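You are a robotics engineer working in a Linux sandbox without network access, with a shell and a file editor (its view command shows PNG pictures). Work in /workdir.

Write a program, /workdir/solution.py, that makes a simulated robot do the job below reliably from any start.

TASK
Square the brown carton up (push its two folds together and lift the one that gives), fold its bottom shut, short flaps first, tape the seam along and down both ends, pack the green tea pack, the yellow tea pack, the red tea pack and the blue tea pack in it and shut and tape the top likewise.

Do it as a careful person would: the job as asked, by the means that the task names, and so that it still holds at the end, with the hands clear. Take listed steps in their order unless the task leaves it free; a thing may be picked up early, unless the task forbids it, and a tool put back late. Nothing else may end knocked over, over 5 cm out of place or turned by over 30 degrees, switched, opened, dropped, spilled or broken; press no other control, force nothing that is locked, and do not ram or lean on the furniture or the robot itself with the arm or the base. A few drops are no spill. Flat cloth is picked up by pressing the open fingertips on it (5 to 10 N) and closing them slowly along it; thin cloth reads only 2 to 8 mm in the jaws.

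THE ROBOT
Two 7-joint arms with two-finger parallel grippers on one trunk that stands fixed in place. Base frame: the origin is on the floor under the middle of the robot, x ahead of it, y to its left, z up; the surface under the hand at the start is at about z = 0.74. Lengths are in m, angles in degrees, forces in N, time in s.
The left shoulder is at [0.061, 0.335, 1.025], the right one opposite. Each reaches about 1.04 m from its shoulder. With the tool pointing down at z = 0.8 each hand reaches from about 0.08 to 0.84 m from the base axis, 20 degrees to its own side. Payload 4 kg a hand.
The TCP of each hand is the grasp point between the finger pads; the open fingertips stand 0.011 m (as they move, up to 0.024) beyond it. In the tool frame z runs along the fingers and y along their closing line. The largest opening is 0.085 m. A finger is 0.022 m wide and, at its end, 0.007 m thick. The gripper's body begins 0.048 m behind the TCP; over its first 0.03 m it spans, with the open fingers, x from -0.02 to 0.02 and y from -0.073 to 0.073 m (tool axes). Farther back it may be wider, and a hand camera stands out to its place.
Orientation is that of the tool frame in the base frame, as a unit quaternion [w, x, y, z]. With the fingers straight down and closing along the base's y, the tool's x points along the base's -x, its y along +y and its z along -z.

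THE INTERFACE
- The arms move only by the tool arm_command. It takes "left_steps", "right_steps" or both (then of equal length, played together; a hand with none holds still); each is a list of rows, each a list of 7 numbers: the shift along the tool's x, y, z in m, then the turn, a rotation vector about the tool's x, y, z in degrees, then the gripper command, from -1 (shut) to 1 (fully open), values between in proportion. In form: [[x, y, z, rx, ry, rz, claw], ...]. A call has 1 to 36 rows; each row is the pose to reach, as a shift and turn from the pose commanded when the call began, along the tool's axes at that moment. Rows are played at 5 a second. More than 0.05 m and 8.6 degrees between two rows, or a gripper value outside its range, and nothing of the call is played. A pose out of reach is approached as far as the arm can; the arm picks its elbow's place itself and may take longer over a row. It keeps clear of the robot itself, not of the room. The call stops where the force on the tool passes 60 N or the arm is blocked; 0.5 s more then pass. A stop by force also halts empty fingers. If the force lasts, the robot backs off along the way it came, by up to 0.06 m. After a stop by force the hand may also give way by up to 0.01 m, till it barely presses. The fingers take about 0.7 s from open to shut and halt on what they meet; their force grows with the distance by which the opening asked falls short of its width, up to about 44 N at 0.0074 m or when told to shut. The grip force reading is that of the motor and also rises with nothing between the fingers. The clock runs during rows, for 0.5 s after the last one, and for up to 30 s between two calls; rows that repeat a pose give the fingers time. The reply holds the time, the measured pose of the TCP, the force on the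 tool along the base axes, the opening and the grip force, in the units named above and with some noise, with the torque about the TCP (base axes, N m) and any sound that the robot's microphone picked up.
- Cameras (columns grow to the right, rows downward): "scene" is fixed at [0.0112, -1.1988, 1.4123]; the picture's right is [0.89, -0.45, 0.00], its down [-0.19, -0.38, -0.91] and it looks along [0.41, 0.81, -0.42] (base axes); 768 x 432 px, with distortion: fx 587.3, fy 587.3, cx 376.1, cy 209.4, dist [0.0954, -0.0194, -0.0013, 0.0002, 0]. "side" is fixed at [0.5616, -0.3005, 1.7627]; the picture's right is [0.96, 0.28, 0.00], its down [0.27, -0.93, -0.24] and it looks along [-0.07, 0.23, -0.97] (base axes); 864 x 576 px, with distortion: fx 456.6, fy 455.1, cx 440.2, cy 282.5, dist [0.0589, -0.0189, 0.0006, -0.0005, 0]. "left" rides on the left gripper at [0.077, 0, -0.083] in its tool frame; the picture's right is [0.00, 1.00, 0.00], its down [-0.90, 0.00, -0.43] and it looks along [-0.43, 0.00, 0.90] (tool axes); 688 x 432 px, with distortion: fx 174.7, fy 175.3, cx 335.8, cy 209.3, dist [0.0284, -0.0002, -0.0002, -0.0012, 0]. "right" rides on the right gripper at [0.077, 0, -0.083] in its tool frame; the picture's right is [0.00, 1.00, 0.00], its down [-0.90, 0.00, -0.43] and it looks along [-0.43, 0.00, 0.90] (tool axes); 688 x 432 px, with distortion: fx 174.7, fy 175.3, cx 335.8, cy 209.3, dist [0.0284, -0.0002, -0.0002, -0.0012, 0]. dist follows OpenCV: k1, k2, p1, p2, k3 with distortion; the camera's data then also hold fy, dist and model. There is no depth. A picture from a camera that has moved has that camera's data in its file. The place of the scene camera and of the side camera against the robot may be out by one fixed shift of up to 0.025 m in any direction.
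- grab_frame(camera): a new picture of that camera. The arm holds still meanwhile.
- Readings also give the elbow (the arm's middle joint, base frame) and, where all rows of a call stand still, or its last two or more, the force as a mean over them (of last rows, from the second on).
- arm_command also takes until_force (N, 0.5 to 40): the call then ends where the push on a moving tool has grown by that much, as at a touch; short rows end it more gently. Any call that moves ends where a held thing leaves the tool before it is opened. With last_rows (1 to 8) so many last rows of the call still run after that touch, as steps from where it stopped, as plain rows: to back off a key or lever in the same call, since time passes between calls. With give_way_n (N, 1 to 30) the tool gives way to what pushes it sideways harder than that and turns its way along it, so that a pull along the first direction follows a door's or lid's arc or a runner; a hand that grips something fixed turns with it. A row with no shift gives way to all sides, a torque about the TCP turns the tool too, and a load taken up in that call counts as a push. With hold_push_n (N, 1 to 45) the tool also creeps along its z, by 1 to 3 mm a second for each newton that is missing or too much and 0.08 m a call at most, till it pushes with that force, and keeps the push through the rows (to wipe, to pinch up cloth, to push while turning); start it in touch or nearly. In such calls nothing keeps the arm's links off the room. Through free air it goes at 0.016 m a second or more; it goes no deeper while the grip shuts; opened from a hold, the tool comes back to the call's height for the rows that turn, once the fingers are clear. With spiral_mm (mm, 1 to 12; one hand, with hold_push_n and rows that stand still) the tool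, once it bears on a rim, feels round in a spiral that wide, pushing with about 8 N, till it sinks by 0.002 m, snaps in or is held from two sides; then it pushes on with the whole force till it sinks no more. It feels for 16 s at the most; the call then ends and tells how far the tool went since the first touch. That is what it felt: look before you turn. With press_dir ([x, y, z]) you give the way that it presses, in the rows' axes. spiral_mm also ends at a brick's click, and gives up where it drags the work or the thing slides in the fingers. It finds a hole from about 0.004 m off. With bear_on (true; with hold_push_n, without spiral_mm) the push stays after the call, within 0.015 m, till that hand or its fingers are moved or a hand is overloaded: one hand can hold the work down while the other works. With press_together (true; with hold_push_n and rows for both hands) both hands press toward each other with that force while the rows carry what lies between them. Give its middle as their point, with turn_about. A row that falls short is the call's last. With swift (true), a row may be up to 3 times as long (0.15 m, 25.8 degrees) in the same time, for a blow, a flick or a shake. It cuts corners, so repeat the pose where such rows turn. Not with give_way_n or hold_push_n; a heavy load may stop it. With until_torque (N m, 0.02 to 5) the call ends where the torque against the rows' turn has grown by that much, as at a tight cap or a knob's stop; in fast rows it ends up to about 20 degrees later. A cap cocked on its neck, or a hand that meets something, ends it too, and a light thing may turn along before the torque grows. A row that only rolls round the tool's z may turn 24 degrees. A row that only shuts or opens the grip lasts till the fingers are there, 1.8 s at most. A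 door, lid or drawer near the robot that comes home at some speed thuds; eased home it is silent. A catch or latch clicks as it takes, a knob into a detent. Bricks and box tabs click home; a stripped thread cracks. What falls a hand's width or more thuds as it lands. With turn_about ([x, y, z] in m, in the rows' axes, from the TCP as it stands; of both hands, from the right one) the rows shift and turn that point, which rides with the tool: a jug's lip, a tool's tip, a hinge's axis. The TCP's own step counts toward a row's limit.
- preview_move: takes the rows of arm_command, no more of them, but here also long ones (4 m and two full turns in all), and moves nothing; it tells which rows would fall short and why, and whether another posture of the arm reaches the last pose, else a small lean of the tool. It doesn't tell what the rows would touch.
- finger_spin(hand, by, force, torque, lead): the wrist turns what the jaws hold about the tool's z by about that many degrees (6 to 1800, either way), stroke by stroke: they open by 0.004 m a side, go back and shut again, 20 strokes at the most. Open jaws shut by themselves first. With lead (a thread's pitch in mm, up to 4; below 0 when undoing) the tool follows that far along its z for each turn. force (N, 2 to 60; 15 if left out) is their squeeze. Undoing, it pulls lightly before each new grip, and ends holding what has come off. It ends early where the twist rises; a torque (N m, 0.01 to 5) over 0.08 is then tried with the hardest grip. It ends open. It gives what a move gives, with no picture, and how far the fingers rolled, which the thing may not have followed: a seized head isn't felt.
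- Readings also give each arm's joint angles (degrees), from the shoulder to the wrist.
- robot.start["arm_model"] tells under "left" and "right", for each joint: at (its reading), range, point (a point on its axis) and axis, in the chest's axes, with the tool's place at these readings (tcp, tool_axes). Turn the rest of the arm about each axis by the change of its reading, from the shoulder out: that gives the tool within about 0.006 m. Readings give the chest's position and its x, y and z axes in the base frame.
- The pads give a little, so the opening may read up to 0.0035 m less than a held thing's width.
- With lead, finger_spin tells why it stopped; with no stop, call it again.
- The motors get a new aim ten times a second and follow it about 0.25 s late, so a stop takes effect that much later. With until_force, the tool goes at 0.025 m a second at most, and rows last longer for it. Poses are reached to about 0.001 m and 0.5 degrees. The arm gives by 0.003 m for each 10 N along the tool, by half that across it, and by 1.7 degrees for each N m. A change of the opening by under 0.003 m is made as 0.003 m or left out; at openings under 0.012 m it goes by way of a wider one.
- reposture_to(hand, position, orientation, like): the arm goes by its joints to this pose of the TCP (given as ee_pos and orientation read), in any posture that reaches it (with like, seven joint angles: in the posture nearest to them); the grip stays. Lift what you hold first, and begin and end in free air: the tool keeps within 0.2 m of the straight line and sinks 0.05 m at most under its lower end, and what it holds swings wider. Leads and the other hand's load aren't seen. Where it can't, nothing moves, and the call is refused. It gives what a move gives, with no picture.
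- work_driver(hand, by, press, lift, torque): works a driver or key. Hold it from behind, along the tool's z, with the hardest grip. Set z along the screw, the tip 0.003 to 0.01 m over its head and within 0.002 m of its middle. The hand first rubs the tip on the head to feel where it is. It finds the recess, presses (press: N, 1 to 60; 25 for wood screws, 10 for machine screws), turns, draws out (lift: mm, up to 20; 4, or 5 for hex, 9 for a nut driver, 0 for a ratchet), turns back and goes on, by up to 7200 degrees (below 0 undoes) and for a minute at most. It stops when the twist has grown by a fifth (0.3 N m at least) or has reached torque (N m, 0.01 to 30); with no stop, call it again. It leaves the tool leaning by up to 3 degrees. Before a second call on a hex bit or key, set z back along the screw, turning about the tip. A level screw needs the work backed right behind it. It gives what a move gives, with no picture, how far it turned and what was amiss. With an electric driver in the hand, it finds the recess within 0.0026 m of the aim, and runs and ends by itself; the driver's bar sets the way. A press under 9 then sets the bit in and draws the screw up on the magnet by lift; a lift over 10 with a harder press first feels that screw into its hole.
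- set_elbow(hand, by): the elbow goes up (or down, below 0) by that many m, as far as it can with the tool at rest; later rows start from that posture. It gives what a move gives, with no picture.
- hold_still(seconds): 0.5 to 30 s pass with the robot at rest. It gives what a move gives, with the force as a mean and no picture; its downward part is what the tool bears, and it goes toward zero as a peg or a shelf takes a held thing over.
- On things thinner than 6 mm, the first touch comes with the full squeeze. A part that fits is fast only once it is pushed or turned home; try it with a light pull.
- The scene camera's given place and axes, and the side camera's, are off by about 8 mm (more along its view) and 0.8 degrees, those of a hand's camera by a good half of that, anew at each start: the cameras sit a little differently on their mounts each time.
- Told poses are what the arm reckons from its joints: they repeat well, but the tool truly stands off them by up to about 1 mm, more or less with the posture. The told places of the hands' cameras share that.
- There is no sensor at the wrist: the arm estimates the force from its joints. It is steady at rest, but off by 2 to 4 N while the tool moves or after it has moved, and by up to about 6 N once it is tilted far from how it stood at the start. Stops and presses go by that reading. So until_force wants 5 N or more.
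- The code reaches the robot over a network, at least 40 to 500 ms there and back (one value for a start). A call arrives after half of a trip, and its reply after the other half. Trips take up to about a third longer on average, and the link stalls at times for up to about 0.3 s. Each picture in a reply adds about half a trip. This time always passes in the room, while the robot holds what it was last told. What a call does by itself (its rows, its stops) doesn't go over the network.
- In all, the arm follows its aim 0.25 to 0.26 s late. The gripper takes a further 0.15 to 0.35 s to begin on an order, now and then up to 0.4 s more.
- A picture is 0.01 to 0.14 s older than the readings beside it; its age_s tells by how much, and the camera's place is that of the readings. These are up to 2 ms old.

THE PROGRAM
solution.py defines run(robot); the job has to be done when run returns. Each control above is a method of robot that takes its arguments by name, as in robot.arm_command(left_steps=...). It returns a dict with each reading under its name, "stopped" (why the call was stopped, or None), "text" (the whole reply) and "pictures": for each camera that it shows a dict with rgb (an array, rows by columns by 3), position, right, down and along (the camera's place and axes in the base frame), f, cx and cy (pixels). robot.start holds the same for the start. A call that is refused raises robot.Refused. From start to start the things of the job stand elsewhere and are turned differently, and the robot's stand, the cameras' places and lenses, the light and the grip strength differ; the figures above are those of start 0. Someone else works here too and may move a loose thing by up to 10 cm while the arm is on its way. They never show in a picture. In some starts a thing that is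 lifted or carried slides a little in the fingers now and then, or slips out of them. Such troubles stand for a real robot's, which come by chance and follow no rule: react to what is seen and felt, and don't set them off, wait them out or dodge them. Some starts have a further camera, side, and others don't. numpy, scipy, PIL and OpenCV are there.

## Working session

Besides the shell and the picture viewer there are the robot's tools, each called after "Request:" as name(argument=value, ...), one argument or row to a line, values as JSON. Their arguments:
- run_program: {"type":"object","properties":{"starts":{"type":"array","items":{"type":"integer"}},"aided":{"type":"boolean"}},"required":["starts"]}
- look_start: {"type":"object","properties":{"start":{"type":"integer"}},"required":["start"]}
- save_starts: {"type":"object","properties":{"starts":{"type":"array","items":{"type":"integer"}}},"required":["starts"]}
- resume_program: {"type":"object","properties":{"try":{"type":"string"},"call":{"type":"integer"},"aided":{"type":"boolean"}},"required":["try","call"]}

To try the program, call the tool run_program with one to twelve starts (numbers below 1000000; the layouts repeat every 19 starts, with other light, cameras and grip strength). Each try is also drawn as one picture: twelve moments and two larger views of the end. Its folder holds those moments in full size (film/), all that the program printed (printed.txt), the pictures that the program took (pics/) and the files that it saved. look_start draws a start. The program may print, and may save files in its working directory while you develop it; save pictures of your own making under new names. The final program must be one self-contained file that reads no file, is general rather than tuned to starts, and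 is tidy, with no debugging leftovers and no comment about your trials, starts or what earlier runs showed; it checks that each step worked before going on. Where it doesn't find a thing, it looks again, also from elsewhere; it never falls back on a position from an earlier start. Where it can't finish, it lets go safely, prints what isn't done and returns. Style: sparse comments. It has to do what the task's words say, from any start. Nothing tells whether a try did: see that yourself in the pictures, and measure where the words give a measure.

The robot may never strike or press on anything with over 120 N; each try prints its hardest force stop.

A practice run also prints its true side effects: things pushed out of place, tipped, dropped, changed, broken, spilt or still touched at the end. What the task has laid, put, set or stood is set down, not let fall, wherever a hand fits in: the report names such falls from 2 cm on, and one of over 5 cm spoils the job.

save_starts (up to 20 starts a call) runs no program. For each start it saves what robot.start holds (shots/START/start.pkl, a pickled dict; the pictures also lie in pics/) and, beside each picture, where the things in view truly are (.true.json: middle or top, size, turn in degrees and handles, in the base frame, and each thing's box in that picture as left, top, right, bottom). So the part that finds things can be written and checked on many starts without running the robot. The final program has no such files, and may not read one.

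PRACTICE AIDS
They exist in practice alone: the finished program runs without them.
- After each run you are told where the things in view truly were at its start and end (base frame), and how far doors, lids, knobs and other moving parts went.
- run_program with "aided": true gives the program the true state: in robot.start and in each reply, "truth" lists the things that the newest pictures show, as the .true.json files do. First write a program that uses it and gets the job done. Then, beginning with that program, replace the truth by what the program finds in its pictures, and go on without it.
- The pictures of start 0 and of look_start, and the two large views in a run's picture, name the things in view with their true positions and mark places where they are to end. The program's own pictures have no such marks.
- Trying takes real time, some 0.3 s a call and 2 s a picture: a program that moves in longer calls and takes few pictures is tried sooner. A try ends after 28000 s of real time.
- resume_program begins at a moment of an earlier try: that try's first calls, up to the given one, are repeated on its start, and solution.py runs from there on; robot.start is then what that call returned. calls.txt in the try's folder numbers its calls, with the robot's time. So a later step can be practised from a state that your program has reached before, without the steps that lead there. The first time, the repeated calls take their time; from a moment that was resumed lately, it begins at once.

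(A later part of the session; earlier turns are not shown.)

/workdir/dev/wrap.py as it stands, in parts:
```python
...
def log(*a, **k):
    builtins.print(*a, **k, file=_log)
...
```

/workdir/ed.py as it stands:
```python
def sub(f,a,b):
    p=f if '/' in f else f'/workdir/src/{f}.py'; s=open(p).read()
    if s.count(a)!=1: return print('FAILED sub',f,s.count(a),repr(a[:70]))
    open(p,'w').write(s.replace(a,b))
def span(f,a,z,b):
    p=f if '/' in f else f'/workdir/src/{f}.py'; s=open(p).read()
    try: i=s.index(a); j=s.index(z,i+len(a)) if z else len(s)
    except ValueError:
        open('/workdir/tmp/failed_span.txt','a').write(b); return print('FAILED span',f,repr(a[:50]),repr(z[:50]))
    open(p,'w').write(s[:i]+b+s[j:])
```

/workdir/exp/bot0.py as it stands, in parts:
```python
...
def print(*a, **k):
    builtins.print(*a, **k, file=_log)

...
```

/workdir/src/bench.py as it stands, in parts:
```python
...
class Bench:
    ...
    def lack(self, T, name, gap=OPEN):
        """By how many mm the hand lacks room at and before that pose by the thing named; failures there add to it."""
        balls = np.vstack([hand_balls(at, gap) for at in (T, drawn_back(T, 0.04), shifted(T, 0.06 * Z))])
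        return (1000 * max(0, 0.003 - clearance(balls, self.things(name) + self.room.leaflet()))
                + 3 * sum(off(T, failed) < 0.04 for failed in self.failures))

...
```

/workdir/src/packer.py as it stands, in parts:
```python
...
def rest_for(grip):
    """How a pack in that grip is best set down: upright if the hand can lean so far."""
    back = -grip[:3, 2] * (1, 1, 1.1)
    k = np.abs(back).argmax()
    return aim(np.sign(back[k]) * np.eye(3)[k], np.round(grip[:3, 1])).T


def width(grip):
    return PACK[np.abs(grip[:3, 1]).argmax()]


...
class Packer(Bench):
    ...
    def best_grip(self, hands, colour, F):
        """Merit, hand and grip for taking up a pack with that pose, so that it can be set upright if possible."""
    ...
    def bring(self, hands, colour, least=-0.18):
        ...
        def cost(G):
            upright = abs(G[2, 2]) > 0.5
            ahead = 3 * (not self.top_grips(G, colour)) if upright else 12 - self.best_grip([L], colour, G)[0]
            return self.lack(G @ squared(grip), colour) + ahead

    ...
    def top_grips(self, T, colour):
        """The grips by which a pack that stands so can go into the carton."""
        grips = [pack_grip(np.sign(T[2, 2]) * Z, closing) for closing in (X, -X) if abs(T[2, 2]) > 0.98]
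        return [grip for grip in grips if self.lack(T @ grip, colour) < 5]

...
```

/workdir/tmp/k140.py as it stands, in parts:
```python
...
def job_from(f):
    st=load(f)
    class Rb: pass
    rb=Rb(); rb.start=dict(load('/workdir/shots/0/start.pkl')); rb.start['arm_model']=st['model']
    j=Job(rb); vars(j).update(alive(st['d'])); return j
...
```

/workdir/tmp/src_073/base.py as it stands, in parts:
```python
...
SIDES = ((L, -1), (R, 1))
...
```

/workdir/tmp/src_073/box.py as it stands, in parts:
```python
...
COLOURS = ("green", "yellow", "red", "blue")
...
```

View /workdir/tmp/s73.png

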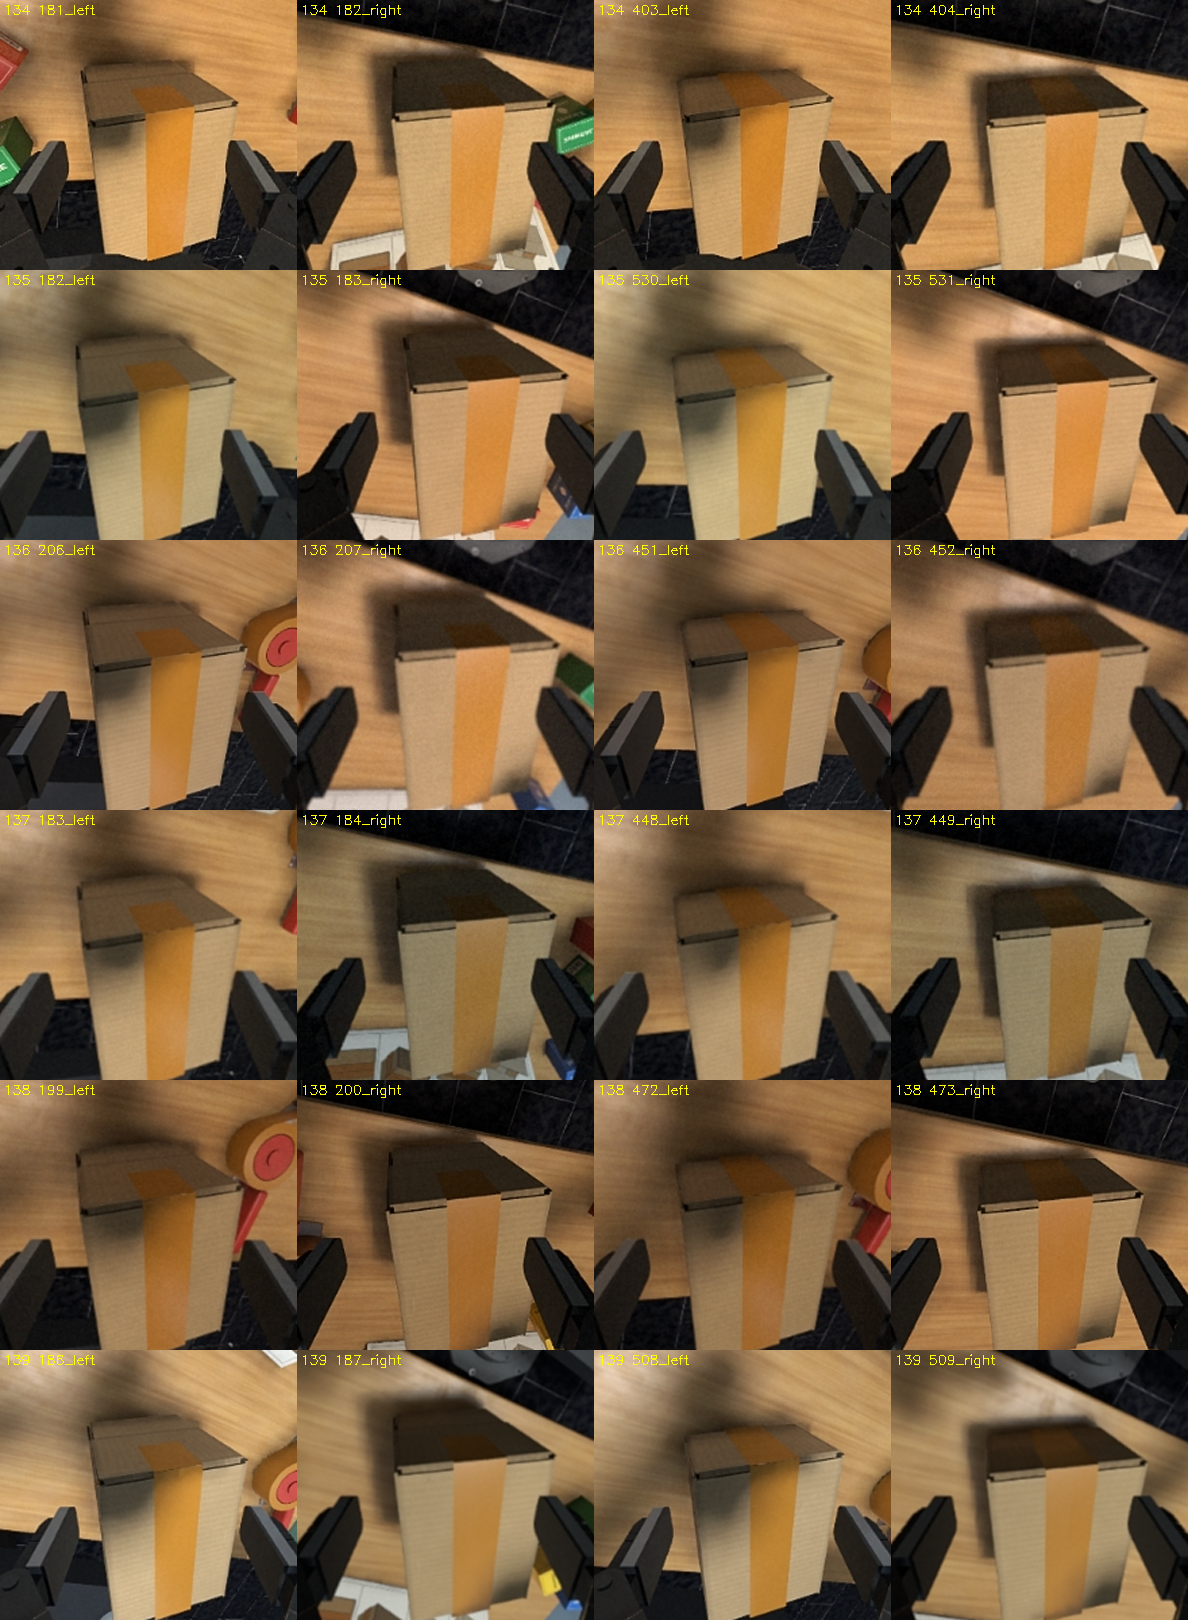

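View /workdir/tmp/a.png

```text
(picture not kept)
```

```bash
cd /workdir && cat > /tmp/e.py <<'E'
from ed import *
sub('src/packer.py','''            ahead = 3 * (not self.top_grips(G, colour)) if abs(G[2, 2]) > 0.5 else 12 - self.best_grip([L], colour, G)[0]
''','''            upright = abs(G[2, 2]) > 0.5
            ahead = 3 * (not self.top_grips(G, colour)) if upright else 12 - self.best_grip([L], colour, G)[0]
''')
E
PYTHONPATH=. python3 /tmp/e.py; ./mk final; python3 tmp/lint.py; ./mk drop=3 from=0.1 to=0.45 "until=step=='fold' and box.sealed"
```

```text
unused run
```

Request:
run_program(
  starts=[119,100,103,110],
  aided=true,
)

```text
start 119: the program ran to its end; ended at 1598 s after 718 calls; force stops 0; side effects: tea pack yellow was dropped, not set down; tea pack was let fall 19 cm into its place; picture: runs/077_start119/film.png
truly, at the start (base frame, m): brown carton middle [0.502, -0.096, 0.742], turned -72.0 degrees; tea pack middle [0.699, 0.227, 0.78], turned 80.0 degrees; brown carton inside top [0.459, -0.111, 0.814], turned -72.0 degrees; tea pack middle [0.715, 0.12, 0.78], turned -53.0 degrees; tea pack middle [0.537, 0.082, 0.78], turned -58.0 degrees; tea pack middle [0.628, 0.119, 0.78], turned -90.0 degrees; brown carton back bottom flap middle [0.464, -0.256, 0.751], turned to 0.0 degrees (shut 90.0, open 0.0); brown carton left bottom flap middle [0.414, -0.094, 0.748], turned to 0.0 degrees (shut 90.0, open 0.0); brown carton front bottom flap middle [0.42, -0.124, 0.742], turned to -0.0 degrees (shut 90.0, open 0.0); brown carton back wall middle [0.546, -0.229, 0.751], turned to 178.0 degrees (shut 90.0, open 0.0); brown carton left wall middle [0.492, -0.068, 0.748], turned to 2.0 degrees (shut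 90.0, open 0.0); brown carton right bottom flap middle [0.477, -0.284, 0.744], turned to -0.0 degrees (shut 90.0, open 0.0); brown carton right wall middle [0.555, -0.258, 0.744], turned to 2.0 degrees (shut 90.0, open 0.0); brown carton left top flap middle [0.571, -0.042, 0.748], turned to 0.0 degrees (shut 90.0, open 0.0); brown carton back top flap middle [0.628, -0.202, 0.751], turned to 0.0 degrees (shut 90.0, open 0.0); brown carton front top flap middle [0.584, -0.069, 0.742], turned to -0.0 degrees (shut 90.0, open 0.0)
truly, at the end (base frame, m): brown carton middle [0.556, -0.183, 0.792], turned -96.0 degrees; tea pack middle [0.522, -0.13, 0.787], turned 83.0 degrees; brown carton inside top [0.485, -0.176, 0.748], turned -96.0 degrees; tea pack middle [0.509, -0.243, 0.787], turned 85.0 degrees; tea pack middle [0.459, -0.12, 0.787], turned -97.0 degrees; tea pack middle [0.448, -0.219, 0.787], turned 84.0 degrees; brown carton left top flap middle [0.495, -0.075, 0.875], turned to 1.3 degrees (shut 90.0, open 0.0); brown carton front top flap middle [0.556, -0.183, 0.879], turned to 0.2 degrees (shut 90.0, open 0.0); brown carton back top flap middle [0.414, -0.169, 0.879], turned to 0.8 degrees (shut 90.0, open 0.0); brown carton left wall middle [0.495, -0.074, 0.792], turned to 89.9 degrees (shut 90.0, open 0.0); brown carton right top flap middle [0.475, -0.278, 0.875], turned to -1.5 degrees (shut 90.0, open 0.0); brown carton back wall middle [0.413, -0.169, 0.792], turned to 90.1 degrees (shut 90.0, open 0.0); brown carton left bottom flap middle [0.491, -0.11, 0.746], turned to 89.8 degrees (shut 90.0, open 0.0); brown carton front bottom flap middle [0.521, -0.179, 0.742], turned to 90.2 degrees (shut 90.0, open 0.0); brown carton back bottom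 flap middle [0.449, -0.172, 0.742], turned to 90.2 degrees (shut 90.0, open 0.0); brown carton right wall middle [0.474, -0.277, 0.792], turned to 89.9 degrees (shut 90.0, open 0.0)
truly, parts that move: brown carton back bottom flap turns from 90 (shut) to 0 (open) degrees: 0 at the start, 0 to 90.3 on the way, 90.2 at the end; brown carton left bottom flap turns from 90 (shut) to 0 (open) degrees: 0 at the start, 0 to 90 on the way, 89.8 at the end; brown carton front bottom flap turns from 90 (shut) to 0 (open) degrees: -0 at the start, -0.4 to 90.3 on the way, 90.2 at the end; brown carton back wall turns from 90 (shut) to 0 (open) degrees: 178 at the start, 45 to 178 on the way, 90.1 at the end; brown carton left wall turns from 90 (shut) to 0 (open) degrees: 2 at the start, 2 to 135 on the way, 89.9 at the end; brown carton right bottom flap turns from 90 (shut) to 0 (open) degrees: -0 at the start, -0 to 90 on the way, 89.8 at the end; brown carton right wall turns from 90 (shut) to 0 (open) degrees: 2 at the start, 2 to 135 on the way, 89.9 at the end; brown carton left top flap turns from 90 (shut) to 0 (open) degrees: 0 at the start, -5.4 to 1.3 on the way, 1.3 at the end
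stow: the green tea pack slipped out of the fingers
stow: the green tea pack is not where it was
stow: the hand has no room
stow: the yellow tea pack slipped out of the fingers
stow: the red tea pack slipped out of the fingers
stow: the blue tea pack slipped out of the fingers
stow: the blue tea pack is not in its place in the carton

start 100: the program ran to its end; ended at 1100 s after 542 calls; force stops 0; side effects: tea pack yellow was dropped, not set down; tea pack was let fall 20 cm into its place; picture: runs/077_start100/film.png
truly, at the start (base frame, m): brown carton middle [0.502, -0.097, 0.742], turned -72.0 degrees; tea pack middle [0.699, 0.226, 0.78], turned 80.0 degrees; brown carton inside top [0.459, -0.111, 0.814], turned -72.0 degrees; tea pack middle [0.715, 0.12, 0.78], turned -53.0 degrees; tea pack middle [0.537, 0.082, 0.78], turned -58.0 degrees; tea pack middle [0.628, 0.119, 0.78], turned -90.0 degrees; brown carton left bottom flap middle [0.414, -0.094, 0.748], turned to 0.0 degrees (shut 90.0, open 0.0); brown carton front bottom flap middle [0.42, -0.124, 0.742], turned to -0.0 degrees (shut 90.0, open 0.0); brown carton left wall middle [0.492, -0.068, 0.748], turned to 2.0 degrees (shut 90.0, open 0.0); brown carton back bottom flap middle [0.464, -0.257, 0.751], turned to 0.0 degrees (shut 90.0, open 0.0); brown carton back wall middle [0.546, -0.229, 0.751], turned to 178.0 degrees (shut 90.0, open 0.0); brown carton left top flap middle [0.571, -0.042, 0.748], turned to 0.0 degrees (shut 90.0, open 0.0); brown carton front top flap middle [0.584, -0.069, 0.742], turned to -0.0 degrees (shut 90.0, open 0.0); brown carton right bottom flap middle [0.477, -0.284, 0.744], turned to -0.0 degrees (shut 90.0, open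 0.0); brown carton right wall middle [0.555, -0.258, 0.744], turned to 2.0 degrees (shut 90.0, open 0.0); brown carton back top flap middle [0.628, -0.202, 0.751], turned to 0.0 degrees (shut 90.0, open 0.0)
truly, at the end (base frame, m): brown carton middle [0.554, -0.191, 0.792], turned -99.0 degrees; tea pack middle [0.522, -0.137, 0.787], turned 81.0 degrees; brown carton inside top [0.483, -0.18, 0.748], turned -99.0 degrees; tea pack middle [0.505, -0.249, 0.787], turned -99.0 degrees; tea pack middle [0.459, -0.122, 0.787], turned -100.0 degrees; tea pack middle [0.44, -0.22, 0.787], turned -99.0 degrees; brown carton back top flap middle [0.413, -0.169, 0.879], turned to 1.1 degrees (shut 90.0, open 0.0); brown carton right top flap middle [0.467, -0.281, 0.875], turned to -1.4 degrees (shut 90.0, open 0.0); brown carton front top flap middle [0.554, -0.191, 0.879], turned to 0.4 degrees (shut 90.0, open 0.0); brown carton left top flap middle [0.499, -0.078, 0.875], turned to -1.4 degrees (shut 90.0, open 0.0); brown carton back wall middle [0.412, -0.168, 0.792], turned to 90.1 degrees (shut 90.0, open 0.0); brown carton right wall middle [0.467, -0.28, 0.792], turned to 89.9 degrees (shut 90.0, open 0.0); brown carton left wall middle [0.499, -0.079, 0.792], turned to 89.9 degrees (shut 90.0, open 0.0); brown carton right bottom flap middle [0.473, -0.245, 0.745], turned to 89.7 degrees (shut 90.0, open 0.0); brown carton back bottom flap middle [0.447, -0.174, 0.742], turned to 90.1 degrees (shut 90.0, open 0.0); brown carton front bottom flap middle [0.519, -0.186, 0.742], turned to 90.1 degrees (shut 90.0, open 0.0)
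truly, parts that move: brown carton left bottom flap turns from 90 (shut) to 0 (open) degrees: 0 at the start, 0 to 90 on the way, 89.7 at the end; brown carton front bottom flap turns from 90 (shut) to 0 (open) degrees: -0 at the start, -0.3 to 90.3 on the way, 90.1 at the end; brown carton left wall turns from 90 (shut) to 0 (open) degrees: 2 at the start, 2 to 135 on the way, 89.9 at the end; brown carton back bottom flap turns from 90 (shut) to 0 (open) degrees: 0 at the start, 0 to 90.3 on the way, 90.1 at the end; brown carton back wall turns from 90 (shut) to 0 (open) degrees: 178 at the start, 45 to 178 on the way, 90.1 at the end; brown carton left top flap turns from 90 (shut) to 0 (open) degrees: 0 at the start, -4 to 1.3 on the way, -1.4 at the end; brown carton front top flap turns from 90 (shut) to 0 (open) degrees: -0 at the start, -0.4 to 1.6 on the way, 0.4 at the end; brown carton right bottom flap turns from 90 (shut) to 0 (open) degrees: -0 at the start, -0 to 90 on the way, 89.7 at the end
stow: the green tea pack slipped out of the fingers
stow: the yellow tea pack slipped out of the fingers
stow: the red tea pack slipped out of the fingers
stow: the blue tea pack slipped out of the fingers

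start 103: the program ran to its end; ended at 1374 s after 602 calls; force stops 0; side effects: none; picture: runs/077_start103/film.png
truly, at the start (base frame, m): brown carton middle [0.47, -0.116, 0.742], turned -56.0 degrees; tea pack middle [0.364, 0.209, 0.78], turned -108.0 degrees; brown carton inside top [0.433, -0.141, 0.813], turned -56.0 degrees; tea pack middle [0.483, 0.196, 0.78], turned -98.0 degrees; tea pack middle [0.405, 0.079, 0.78], turned 103.0 degrees; tea pack middle [0.581, 0.118, 0.78], turned 6.0 degrees; brown carton back wall middle [0.549, -0.232, 0.751], turned to 178.0 degrees (shut 90.0, open 0.0); brown carton back bottom flap middle [0.478, -0.28, 0.751], turned to 0.0 degrees (shut 90.0, open 0.0); brown carton right wall middle [0.566, -0.257, 0.744], turned to 2.0 degrees (shut 90.0, open 0.0); brown carton right bottom flap middle [0.498, -0.303, 0.744], turned to -0.0 degrees (shut 90.0, open 0.0); brown carton back top flap middle [0.62, -0.183, 0.751], turned to 0.0 degrees (shut 90.0, open 0.0); brown carton front bottom flap middle [0.399, -0.165, 0.742], turned to 0.0 degrees (shut 90.0, open 0.0); brown carton left wall middle [0.453, -0.091, 0.748], turned to 2.0 degrees (shut 90.0, open 0.0); brown carton left bottom flap middle [0.385, -0.138, 0.748], turned to 0.0 degrees (shut 90.0, open 0.0); brown carton right top flap middle [0.634, -0.21, 0.744], turned to -0.0 degrees (shut 90.0, open 0.0); brown carton front top flap middle [0.541, -0.067, 0.742], turned to 0.0 degrees (shut 90.0, open 0.0)
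truly, at the end (base frame, m): brown carton middle [0.505, -0.209, 0.792], turned -98.0 degrees; tea pack middle [0.474, -0.151, 0.787], turned -98.0 degrees; brown carton inside top [0.434, -0.2, 0.748], turned -98.0 degrees; tea pack middle [0.457, -0.247, 0.787], turned -99.0 degrees; tea pack middle [0.408, -0.144, 0.787], turned 82.0 degrees; tea pack middle [0.395, -0.244, 0.787], turned -97.0 degrees; brown carton back top flap middle [0.364, -0.19, 0.879], turned to 1.2 degrees (shut 90.0, open 0.0); brown carton right top flap middle [0.421, -0.302, 0.875], turned to -1.5 degrees (shut 90.0, open 0.0); brown carton front top flap middle [0.505, -0.209, 0.879], turned to 0.3 degrees (shut 90.0, open 0.0); brown carton left top flap middle [0.448, -0.098, 0.875], turned to -0.5 degrees (shut 90.0, open 0.0); brown carton back wall middle [0.363, -0.19, 0.792], turned to 90.1 degrees (shut 90.0, open 0.0); brown carton right wall middle [0.42, -0.301, 0.792], turned to 89.9 degrees (shut 90.0, open 0.0); brown carton left wall middle [0.448, -0.099, 0.792], turned to 89.9 degrees (shut 90.0, open 0.0); brown carton right bottom flap middle [0.425, -0.265, 0.746], turned to 89.8 degrees (shut 90.0, open 0.0); brown carton back bottom flap middle [0.398, -0.195, 0.742], turned to 90.2 degrees (shut 90.0, open 0.0); brown carton front bottom flap middle [0.47, -0.205, 0.742], turned to 90.2 degrees (shut 90.0, open 0.0)
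truly, parts that move: brown carton back wall turns from 90 (shut) to 0 (open) degrees: 178 at the start, 45 to 178 on the way, 90.1 at the end; brown carton back bottom flap turns from 90 (shut) to 0 (open) degrees: 0 at the start, 0 to 90.3 on the way, 90.2 at the end; brown carton right wall turns from 90 (shut) to 0 (open) degrees: 2 at the start, 2 to 135 on the way, 89.9 at the end; brown carton right bottom flap turns from 90 (shut) to 0 (open) degrees: -0 at the start, -0 to 90 on the way, 89.8 at the end; brown carton back top flap turns from 90 (shut) to 0 (open) degrees: 0 at the start, -0.2 to 3.9 on the way, 1.2 at the end; brown carton front bottom flap turns from 90 (shut) to 0 (open) degrees: 0 at the start, -0.3 to 90.3 on the way, 90.2 at the end; brown carton left wall turns from 90 (shut) to 0 (open) degrees: 2 at the start, 2 to 135 on the way, 89.9 at the end; brown carton left bottom flap turns from 90 (shut) to 0 (open) degrees: 0 at the start, 0 to 90 on the way, 89.8 at the end
stow: the green tea pack slipped out of the fingers
stow: the yellow tea pack slipped out of the fingers
stow: the yellow tea pack slipped out of the fingers
stow: the red tea pack slipped out of the fingers
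stow: the blue tea pack slipped out of the fingers

start 110: the program ran to its end; ended at 1055 s after 571 calls; force stops 0; side effects: none; picture: runs/077_start110/film.png
truly, at the start (base frame, m): brown carton middle [0.354, -0.278, 0.742], turned -55.0 degrees; tea pack middle [0.318, -0.056, 0.78], turned 116.0 degrees; brown carton inside top [0.318, -0.303, 0.813], turned -55.0 degrees; tea pack middle [0.482, 0.01, 0.78], turned 3.0 degrees; tea pack middle [0.449, -0.074, 0.78], turned -18.0 degrees; tea pack middle [0.493, 0.104, 0.78], turned -167.0 degrees; brown carton right wall middle [0.452, -0.416, 0.744], turned to 2.0 degrees (shut 90.0, open 0.0); brown carton back wall middle [0.435, -0.392, 0.751], turned to 178.0 degrees (shut 90.0, open 0.0); brown carton back top flap middle [0.505, -0.342, 0.751], turned to 0.0 degrees (shut 90.0, open 0.0); red tape gun middle [0.44, -0.635, 0.769], turned 5.0 degrees; brown carton right bottom flap middle [0.385, -0.464, 0.744], turned to -0.0 degrees (shut 90.0, open 0.0); brown carton back bottom flap middle [0.364, -0.442, 0.751], turned to 0.0 degrees (shut 90.0, open 0.0); carton leaflet middle [0.707, -0.302, 0.873], turned -96.0 degrees; brown carton left top flap middle [0.404, -0.205, 0.748], turned to 0.0 degrees (shut 90.0, open 0.0); brown carton front top flap middle [0.424, -0.228, 0.742], turned to 0.0 degrees (shut 90.0, open 0.0); brown carton front bottom flap middle [0.284, -0.327, 0.742], turned to 0.0 degrees (shut 90.0, open 0.0)
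truly, at the end (base frame, m): brown carton middle [0.501, -0.354, 0.792], turned -98.0 degrees; tea pack middle [0.468, -0.296, 0.787], turned 83.0 degrees; brown carton inside top [0.43, -0.344, 0.748], turned -98.0 degrees; tea pack middle [0.456, -0.394, 0.787], turned -98.0 degrees; tea pack middle [0.403, -0.288, 0.787], turned -98.0 degrees; tea pack middle [0.391, -0.386, 0.787], turned -98.0 degrees; brown carton back top flap middle [0.36, -0.334, 0.879], turned to 1.2 degrees (shut 90.0, open 0.0); brown carton right top flap middle [0.416, -0.446, 0.875], turned to -1.4 degrees (shut 90.0, open 0.0); brown carton front top flap middle [0.501, -0.354, 0.879], turned to 0.3 degrees (shut 90.0, open 0.0); brown carton left top flap middle [0.444, -0.242, 0.875], turned to -1.4 degrees (shut 90.0, open 0.0); brown carton back wall middle [0.359, -0.334, 0.792], turned to 90.1 degrees (shut 90.0, open 0.0); brown carton right wall middle [0.416, -0.445, 0.792], turned to 89.9 degrees (shut 90.0, open 0.0); brown carton left wall middle [0.444, -0.243, 0.792], turned to 89.9 degrees (shut 90.0, open 0.0); brown carton right bottom flap middle [0.421, -0.409, 0.746], turned to 89.9 degrees (shut 90.0, open 0.0); brown carton back bottom flap middle [0.394, -0.339, 0.742], turned to 90.2 degrees (shut 90.0, open 0.0); brown carton front bottom flap middle [0.466, -0.349, 0.742], turned to 90.2 degrees (shut 90.0, open 0.0)
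truly, parts that move: brown carton right wall turns from 90 (shut) to 0 (open) degrees: 2 at the start, 2 to 135 on the way, 89.9 at the end; brown carton back wall turns from 90 (shut) to 0 (open) degrees: 178 at the start, 45 to 178 on the way, 90.1 at the end; brown carton back top flap turns from 90 (shut) to 0 (open) degrees: 0 at the start, -0.8 to 3.6 on the way, 1.2 at the end; brown carton right bottom flap turns from 90 (shut) to 0 (open) degrees: -0 at the start, -0 to 90 on the way, 89.9 at the end; brown carton back bottom flap turns from 90 (shut) to 0 (open) degrees: 0 at the start, 0 to 90.3 on the way, 90.2 at the end; brown carton left top flap turns from 90 (shut) to 0 (open) degrees: 0 at the start, -4.8 to 0 on the way, -1.4 at the end; brown carton front top flap turns from 90 (shut) to 0 (open) degrees: 0 at the start, -0.6 to 1.3 on the way, 0.3 at the end; brown carton front bottom flap turns from 90 (shut) to 0 (open) degrees: 0 at the start, -0.2 to 90.3 on the way, 90.2 at the end
stow: the green tea pack slipped out of the fingers
stow: the yellow tea pack slipped out of the fingers
stow: the red tea pack slipped out of the fingers
stow: the blue tea pack slipped out of the fingers
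```

```bash
cd /workdir && ./sm 77 | cut -c1-170 | grep -v "^   [0-9]* [0-9]* \[" | head -90; for f in $(grep -l "FOUND .* in " runs/*/log.txt); do grep -q "BUMP drop" $f || echo natural: $f $(grep -c "slipped" $f) $(grep "FOUND .* in " $f | head -2 | cut -c1-60); done
```

```text
runs/077_start100 surv clea lay_ open squa roll fold leng tape cros roll roll stow stow stow stow stow stow stow stow stow stow stow stow stow stow stow stow stow | repos
   min score box 0.22 pack 0.32 gun 0.47 heldgun 0.42 heldpack 0.43 stowed 0.24 sweep 0.26 ################
   19 ~ room 0.37 end 0.29 foot 0.82 packs 0.041 gun [ 0.572 -0.408] -1 g 0.70,0.23 y 0.71,0.12 r 0.54,0.08 b 0.63,0.12
   244 ~ BUMP drop at 2 of 10
   245 !! stow the green tea pack slipped out of the fingers
   276 ~ FOUND green [0.5   0.048 0.78 ] [0. 0. 1.]  
   329 ~ BUMP drop at -1 of 5
   330 !! stow the yellow tea pack slipped out of the fingers
   346 ~ FOUND yellow [ 0.506 -0.249  0.787] [0. 0. 1.] in err 1.4mm 0.0
   358 ~ BUMP drop at 1 of 12
   359 !! stow the red tea pack slipped out of the fingers
   390 ~ FOUND red [0.478 0.139 0.766] [0. 1. 0.]  err 1.1mm -0.0
   463 ~ BUMP drop at 0 of 12
   464 !! stow the blue tea pack slipped out of the fingers
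   497 ~ FOUND blue [ 0.494 -0.003  0.766] [0. 1. 0.]  err 0.9mm -0.0
   540 STOP last
runs/077_start103 surv lay_ open squa roll fold leng tape cros roll roll stow stow stow stow stow stow stow stow stow stow stow stow stow stow stow stow stow stow stow | 
   min score box 0.24 pack 0.32 gun 0.48 heldgun 0.41 heldpack 0.42 stowed 0.32 sweep 0.32 ################
   17 ~ room 0.32 end 0.29 foot 0.72 packs 0.039 gun [ 0.612 -0.486] -1 g 0.37,0.21 y 0.48,0.20 r 0.41,0.08 b 0.58,0.12
   192 ~ BUMP drop at 0 of 9
   193 !! stow the green tea pack slipped out of the fingers
   220 ~ FOUND green [0.397 0.151 0.78 ] [0. 0. 1.]  err 1.3mm 0.0
   300 !! stow the yellow tea pack slipped out of the fingers
   313 ~ MOVED aim right 1.9mm 0.6 then 1.5mm 0.4
   317 ~ MOVED aim right 2.4mm 0.3 then 2.5mm 0.4
   321 ~ MOVED aim left 1.1mm 0.0 then 0.9mm 0.0
   321 ~ MOVED aim right 2.2mm 0.4 then 2.1mm 0.4
   334 ~ FOUND yellow [ 0.526 -0.019  0.78 ] [0. 0. 1.]  err 1.4mm 0.0
   347 ~ BUMP drop at 3 of 10
   348 !! stow the yellow tea pack slipped out of the fingers
   379 ~ FOUND yellow [0.508 0.04  0.78 ] [0. 0. 1.]  err 1.5mm 0.0
   416 ~ BUMP drop at 7 of 20
   417 !! stow the red tea pack slipped out of the fingers
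   450 ~ FOUND red [0.468 0.04  0.766] [0. 1. 0.]  err 1.3mm -0.0
   529 ~ BUMP drop at 0 of 12
   530 !! stow the blue tea pack slipped out of the fingers
   561 ~ FOUND blue [ 0.395 -0.061  0.78 ] [0. 0. 1.]  err 0.8mm 0.0
   600 STOP last
runs/077_start110 surv clea clea lay_ open squa roll fold leng tape cros roll roll stow stow stow stow stow stow stow stow stow stow stow stow stow stow stow stow stow | 
   min score box 0.23 pack 0.44 gun 0.47 heldgun 0.47 heldpack 0.46 stowed 0.24 sweep 0.30 ################
   17 ~ room 0.21 end 0.14 foot 0.62 packs -0.075 gun [ 0.417 -0.647] 4 g 0.32,-0.06 y 0.48,0.01 r 0.45,-0.07 b 0.49,0.11
   233 ~ BUMP drop at 2 of 10
   234 !! stow the green tea pack slipped out of the fingers
   261 ~ FOUND green [ 0.301 -0.125  0.766] [0. 1. 0.]  err 0.7mm -0.0
   316 ~ BUMP drop at 0 of 10
   317 !! stow the yellow tea pack slipped out of the fingers
   344 ~ FOUND yellow [ 0.38  -0.089  0.775] [1. 0. 0.]  err 0.4mm -0.0
   413 ~ BUMP drop at 0 of 12
   414 !! stow the red tea pack slipped out of the fingers
   441 ~ FOUND red [ 0.459 -0.206  0.78 ] [0. 0. 1.]  err 1.0mm 0.0
   496 ~ BUMP drop at 5 of 14
   497 !! stow the blue tea pack slipped out of the fingers
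   528 ~ FOUND blue [ 0.338 -0.171  0.766] [0. 1. 0.]  err 0.4mm -0.0
   569 STOP last
runs/077_start119 surv clea lay_ open squa roll fold leng tape cros roll roll stow stow stow stow stow stow stow stow stow stow stow stow stow stow stow stow stow stow st
   min score box 0.20 pack 0.41 gun 0.45 heldgun 0.42 heldpack 0.35 stowed 0.34 sweep 0.25 ################
   17 ~ room 0.37 end 0.29 foot 0.82 packs 0.042 gun [ 0.574 -0.408] -1 g 0.70,0.23 y 0.71,0.12 r 0.54,0.08 b 0.63,0.12
   168 ~ held gun True 0.51 [-5.1  2.8 -5.1] [  0.1 -15.4  -0.1]
   249 ~ BUMP drop at 1 of 10
   250 !! stow the green tea pack slipped out of the fingers
   281 ~ FOUND green [0.436 0.046 0.766] [0. 1. 0.]  err 0.9mm -0.0
   311 !! stow the green tea pack is not where it was
   329 ~ FOUND green [0.57  0.002 0.766] [0. 1. 0.]  err 1.1mm -0.0
   361 !! stow the hand has no room
   377 ~ FOUND green [0.525 0.007 0.766] [0. 1. 0.]  err 1.5mm -0.0
   413 ~ held pack green 0.35 [0.6 5.2 6.3] [21.9  0.  -0. ]
   476 ~ BUMP drop at -1 of 5
   477 !! stow the yellow tea pack slipped out of the fingers
   493 ~ FOUND yellow [ 0.51  -0.244  0.787] [0. 0. 1.] in err 1.3mm 0.0
   509 ~ BUMP drop at 0 of 12
   510 !! stow the red tea pack slipped out of the fingers
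   542 ~ FOUND red [0.483 0.157 0.766] [0. 1. 0.]  err 1.3mm -0.0
   647 ~ BUMP drop at 2 of 12
   648 !! stow the blue tea pack slipped out of the fingers
   677 ~ FOUND blue [0.461 0.069 0.78 ] [0. 0. 1.]  err 0.7mm 0.0
   700 !! stow the blue tea pack is not in its place in the carton
   716 ~ FOUND blue [ 0.448 -0.22   0.787] [0. 0. 1.] in err 1.1mm 0.0
   716 STOP last
natural: runs/053_start11/log.txt 0 ~ FOUND blue [ 0.39 -0.275 0.787] [0. 0. 1.] in err 1.2mm
natural: runs/053_start19/log.txt 1 ~ FOUND yellow [ 0.463 -0.368 0.787] [0. 0. 1.] in err 2.0m
natural: runs/062_start46/log.txt 0 ~ FOUND blue [ 0.394 -0.246 0.787] [0. 0. 1.] in err 1.5mm
natural: runs/062_start49/log.txt 0 ~ FOUND blue [ 0.391 -0.277 0.787] [0. 0. 1.] in err 0.4mm
```

```bash
cd /workdir && ./lg 77_start119 281 440 150 | grep -v "look_around\|let_go\|park" | sed 's/| 0\.[0-9]* -0\.[0-9]* y.*f\[[^]]*\]//' | head -90; grep -B4 -A1 "slipped" runs/053_start19/log.txt | cut -c1-200; ls runs/053_start19 | grep -v "pkl"
```

```text
~ box 0.30 0.484 -0.173 y-97.9 w90.0 f[0 0 0 0]  err -0.4 0.9 y0.2 w-0.1
~ sweep green 0.40
~ tilted green 0.40
~ FOUND green [0.436 0.046 0.766] [0. 1. 0.]  err 0.9mm -0.0
== 15 stow call 284 cpu 80
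~ easiest left 1 of 8 cost 4.4 least 2.3
286 carrying:10 L:F-2,1,-2 g82.8 
287 carrying:10 reposture_to L:F-2,0,-2 g82.8 [ -28   32  -95   96 -124  -79  118]->[  39   24  -11   69   19   90 -107] | 0.484 -0.173 y-98.1 w90.1 f
288 carrying:10 L:F-2,0,-2 g82.8 
289 descend:3 L:F-1,1,-2 g82.8 
~ pack green 0.44 err 2.0mm -0.0
292 descend:3 L:F-2,0,-1 g82.8 
293 descend:4 L:F-2,1,-1 g82.8 
294 clasp:3 L:F-2,1,-1 g72.0 s0 
295 clasp:4 L:F-2,1,-1 g69.3 s5 
296 clasp:3 L:F-2,1,-1 g72.0 s0 
297 clasp:4 L:F-2,1,-1 g69.3 s7 
298 bring:13 L:F-2,2,-3 g69.3 s7 
299 bring:14 L:F-2,0,-1 g69.3 s8 
~ held pack green 0.78 [0. 0. 0.] [0. 0. 0.]
302 set_down:2 L:F-1,0,-1 g69.3 s7 
303 set_down:4 L:e0,0,4 F0,1,1 g69.3 s7 >stop6l touch
304 set_down:5 L:F0,1,1 g82.8 s0 
305 set_down:6 L:F1,0,0 g82.8 s0 
306 bring:18 L:F0,0,-1 g82.8 s0 
== 16 stow call 306 cpu 86
~ easiest left 0 of 8 cost 2.4 least 0.0
308 carrying:10 L:F0,1,0 g82.8 
309 carrying:10 reposture_to L:F1,-1,2 g82.8 [ -2  38 -62  64  24  83  39]->[ 12  30   4  74 132 -85 -84] 
310 carrying:10 L:F1,-1,2 g82.8 
311 descend:3 L:F1,-1,1 g82.8 
!! stow the green tea pack is not where it was
== 17 stow call 316 cpu 91
~ box 0.30 0.485 -0.173 y-98.0 w90.0 f[0 0 0 0]  err 0.2 1.1 y0.2 w-0.1
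~ sweep green 0.49
~ tilted green 0.49
~ FOUND green [0.57  0.002 0.766] [0. 1. 0.]  err 1.1mm -0.0
== 18 stow call 332 cpu 97
~ easiest left 4 of 8 cost 5.6 least 5.6
334 carrying:10 L:F0,0,-1 g85.3 
335 descend:3 L:F-2,0,-2 g85.3 
~ pack green 0.46 err 1.2mm -0.0
338 descend:3 L:F0,0,-1 g85.3 
339 descend:4 L:F-1,1,0 g85.3 
340 clasp:3 L:F-1,1,0 g72.5 s0 
341 clasp:4 L:F-1,1,0 g69.3 s5 
342 clasp:3 L:F0,1,0 g72.0 s0 
343 clasp:4 L:F0,1,0 g69.3 s7 
344 bring:13 L:F-1,2,-3 g69.3 s7 
345 bring:14 L:F1,1,-1 g69.3 s7 
~ held pack green 0.58 [0. 0. 0.] [0. 0. 0.]
348 set_down:2 L:F-1,0,-3 g69.3 s7 
349 set_down:4 L:e0,0,3 F0,0,-1 g69.3 s7 >stop6l touch
350 set_down:5 L:F0,0,0 g82.8 s0 
351 set_down:6 L:F-1,-1,-2 g82.8 s0 
352 bring:18 L:F0,0,-1 g82.8 s0 
== 19 stow call 352 cpu 105
~ easiest left 0 of 8 cost 3.0 least 0.0
354 carrying:10 L:F-1,0,-1 g82.8 
355 carrying:10 reposture_to L:F2,-1,2 g82.8 [  15   47  -64   44 -136 -105   79]->[  8  42  -4  53 138 -97 -62] 
356 carrying:10 L:F1,0,1 g82.8 
357 descend:3 L:F2,-1,1 g82.8 
~ pack green 0.47 err 1.6mm 0.0
360 descend:3 L:F2,0,1 g85.3 
361 descend:4 L:e5,7,10 F1,0,2 g85.3 >stop1l touch
!! stow the hand has no room
== 20 stow call 364 cpu 108
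294 [584] carrying:16 R:F1,-1,2 g68.7 s12 | 0.428 -0.309 y-98.1 w90.1 f[-1 0 1 1]
297 [588] stow:14 R:e0,1,-33 F1,0,1 g63.1 | 0.428 -0.309 y-98.1 w90.1 f[-1 0 1 1] >stopped in row 6 (right hand): the held thing left the tool; the commanded pose is now the measured one
298 [589] stow:14 L:F0,-1,1 g85.3 R:F0,0,0 g63.1 | 0.428 -0.309 y-98.1 w90.1 f[-1 0 1 1]
299 [591] stow:15 R:F1,0,0 g63.1 | 0.428 -0.309 y-98.1 w90.1 f[-1 -1 1 1]
!! stow the red tea pack slipped out of the fingers
302 [594] let_go:4 L:F0,0,0 g85.3 s0 R:F0,0,0 g83.2 s0 | 0.428 -0.309 y-98.1 w90.1 f[-1 -1 1 1]
calls.txt
film
film.png
log.txt
pics
printed.txt
solution.py
```

```bash
cd /workdir && cat > /tmp/q.py <<'E'
import sys; sys.path.insert(0,'/workdir/tmp')
from k140 import *
import re
d=sys.argv[1]
for c in map(int,re.findall(r'== \d+ stow call (\d+)',open(d+'/log.txt').read())):
    if not int(sys.argv[2])<=c<=int(sys.argv[3]): continue
    j=job_from(f'{d}/state{c:03d}.pkl'); col=next(k for k in COLOURS if k not in j.stowed); F=j.packs.get(col)
    if F is None: print(c,'-'); continue
    m,h,g=j.best_grip([h for h, s in SIDES if s * (F[1, 3] - j.box.y - 0.2) < 0.1],col,F); T=F@g
    print(c,col,F[:3,3].round(3),F[:3,2].round(2),'->',h,round(m,1),T[:3,2].round(2),T[:3,0].round(2),'up' if abs(rest_for(g)[2,2])>.5 else 'lying','lack %.0f'%j.lack(T,col,width(g)+.015),len(j.top_grips(F,col)))
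E
./py /tmp/q.py runs/077_start119 280 650; ./lg 77_start119 377 440 150 | grep -v "look_around\|let_go\|park\|clasp" | sed 's/| 0\.[0-9]* -0\.[0-9]* y.*f\[[^]]*\]//' | head -50
```

```text
284 green [0.436 0.046 0.766] [-0.55 -0.83  0.  ] -> left 5.8 [ 0.14  0.22 -0.97] [0.53 0.81 0.26] lying lack 0 0
306 green [0.51  0.007 0.766] [0. 1. 0.] -> left 7.6 [-0.21 -0.69 -0.69] [-0.   -0.71  0.71] up lack 2 0
316 -
332 green [0.57  0.002 0.766] [ 0. -1.  0.] -> left 6.0 [ 0.  0. -1.] [-0.  1.  0.] lying lack 0 0
352 green [0.525 0.007 0.766] [-0.71 -0.71  0.  ] -> left 6.4 [-0.34 -0.64 -0.69] [-0.5  -0.5   0.71] up lack 3 0
364 -
380 green [0.525 0.007 0.766] [0.7  0.71 0.  ] -> left 6.0 [ 0.  0. -1.] [0.7  0.71 0.  ] lying lack 0 0
400 green [0.525 0.007 0.766] [-0.71  0.71  0.  ] -> right 9.6 [ 0.64 -0.34 -0.69] [ 0.5  -0.5   0.71] up lack 0 0
420 green [0.525 0.007 0.78 ] [0. 0. 1.] -> left 12.0 [ 0.  0. -1.] [-1.  0.  0.] up lack 0 2
442 yellow [0.715 0.121 0.78 ] [0. 0. 1.] -> left 12.0 [ 0.  0. -1.] [0.8 0.6 0. ] up lack 0 2
462 yellow [0.525 0.006 0.78 ] [0. 0. 1.] -> left 12.0 [ 0.  0. -1.] [-0.71  0.71  0.  ] up lack 0 2
482 -
495 red [0.42  0.122 0.78 ] [0. 0. 1.] -> left 12.0 [ 0.  0. -1.] [0. 1. 0.] up lack 0 2
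495 red [0.42  0.122 0.78 ] [0. 0. 1.] -> left 12.0 [ 0.  0. -1.] [0. 1. 0.] up lack 0 2
515 -
545 red [0.483 0.157 0.766] [ 0.87 -0.5   0.  ] -> left 6.0 [ 0.  0. -1.] [-0.87  0.5   0.  ] lying lack 0 0
565 red [0.435 0.02  0.766] [ 0. -1.  0.] -> left 10.5 [ 0.   -0.71 -0.71] [ 0.    0.71 -0.71] up lack 0 0
587 red [0.435 0.02  0.78 ] [ 0.  0. -1.] -> left 12.0 [ 0.  0. -1.] [0. 1. 0.] up lack 0 1
611 blue [0.629 0.12  0.78 ] [0. 0. 1.] -> left 12.0 [ 0.  0. -1.] [-1.    0.01  0.  ] up lack 0 2
633 blue [0.435 0.02  0.78 ] [0. 0. 1.] -> left 12.0 [ 0.  0. -1.] [0. 1. 0.] up lack 0 1
~ box 0.30 0.484 -0.173 y-98.0 w90.0 f[0 0 0 0]  err 0.1 0.9 y0.2 w-0.1
~ sweep green 0.40
~ tilted green 0.40
~ FOUND green [0.525 0.007 0.766] [0. 1. 0.]  err 1.5mm -0.0
== 21 stow call 380 cpu 115
~ easiest left 2 of 8 cost 6.0 least 6.0
382 carrying:10 L:F-2,0,0 g85.3 
383 descend:3 L:F-1,0,1 g85.3 
~ pack green 0.45 err 1.0mm -0.0
386 descend:3 L:F-2,1,0 g85.3 
387 descend:4 L:F-1,0,0 g85.3 
392 bring:13 L:F-1,0,-2 g69.3 s7 
393 bring:14 L:F-1,0,-1 g69.3 s7 
~ held pack green 0.63 [0. 0. 0.] [0. 0. 0.]
396 set_down:2 L:F-1,0,0 g69.3 s7 
397 set_down:4 L:e-1,0,3 F-1,1,0 g69.3 s7 >stop6l touch
398 set_down:5 L:F-1,0,0 g82.8 s0 
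399 set_down:6 L:F-1,0,-2 g82.8 s0 
400 bring:18 L:F0,-1,-1 g82.8 s0 
== 22 stow call 400 cpu 123
~ easiest right 6 of 8 cost 8.4 least 0.0
402 carrying:10 R:F0,-1,-2 g85.3 
403 carrying:10 reposture_to R:F-1,-1,-2 g85.3 [-62  11 -66  92  11  82  -4]->[  43   35  -32   72 -116  -90   60] | 0.484 -0.173 y-98.1 w90.1 f[0 -0 
404 carrying:10 R:F-1,2,1 g85.3 
405 descend:3 R:F-1,0,0 g85.3 
~ pack green 0.45 err 0.8mm 0.0
408 descend:3 R:F-1,0,0 g85.3 
409 descend:4 R:F-2,1,0 g85.3 
412 bring:13 R:F-1,2,-1 g72.0 s10 
413 bring:14 R:F0,-1,-2 g72.0 s10 
~ held pack green 0.35 [0.6 5.2 6.3] [21.9  0.  -0. ]
416 set_down:2 R:F-1,1,-1 g72.0 s9 
417 set_down:4 R:e0,1,3 F1,2,2 g72.0 s10 
418 set_down:5 R:e0,1,3 F0,1,-1 g85.3 s0 
419 set_down:6 R:F0,-1,-3 g85.3 s0 
420 bring:18 R:F0,1,-2 g85.3 s0 
== 23 stow call 420 cpu 127
422 carrying:10 R:F-1,-1,-1 g85.3 
423 descend:3 R:F1,-1,-1 g85.3 
~ pack green 0.52 err 0.6mm 0.0
426 descend:3 R:F-1,-1,-1 g85.3 
427 descend:4 R:F0,2,0 g85.3 
432 stow:12 R:F-1,-1,-4 g69.3 s7 
433 stow:13 R:F-1,1,-1 g69.3 s7 
~ held pack green 0.58 [0. 0. 0.] [0. 0. 0.]
~ box 0.26 0.483 -0.174 y-97.3 w90.0 f[0 0 0 0]  err -1.0 0.3 y0.0 w-0.1
436 set_down:2 R:F1,0,-2 g69.3 s7 
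437 set_down:4 R:e1,0,11 F1,2,0 g69.3 s7  >stop5r touch
438 set_down:5 R:F0,1,0 g82.5 s0 
439 set_down:6 R:F-2,1,-2 g82.8 s0 
```

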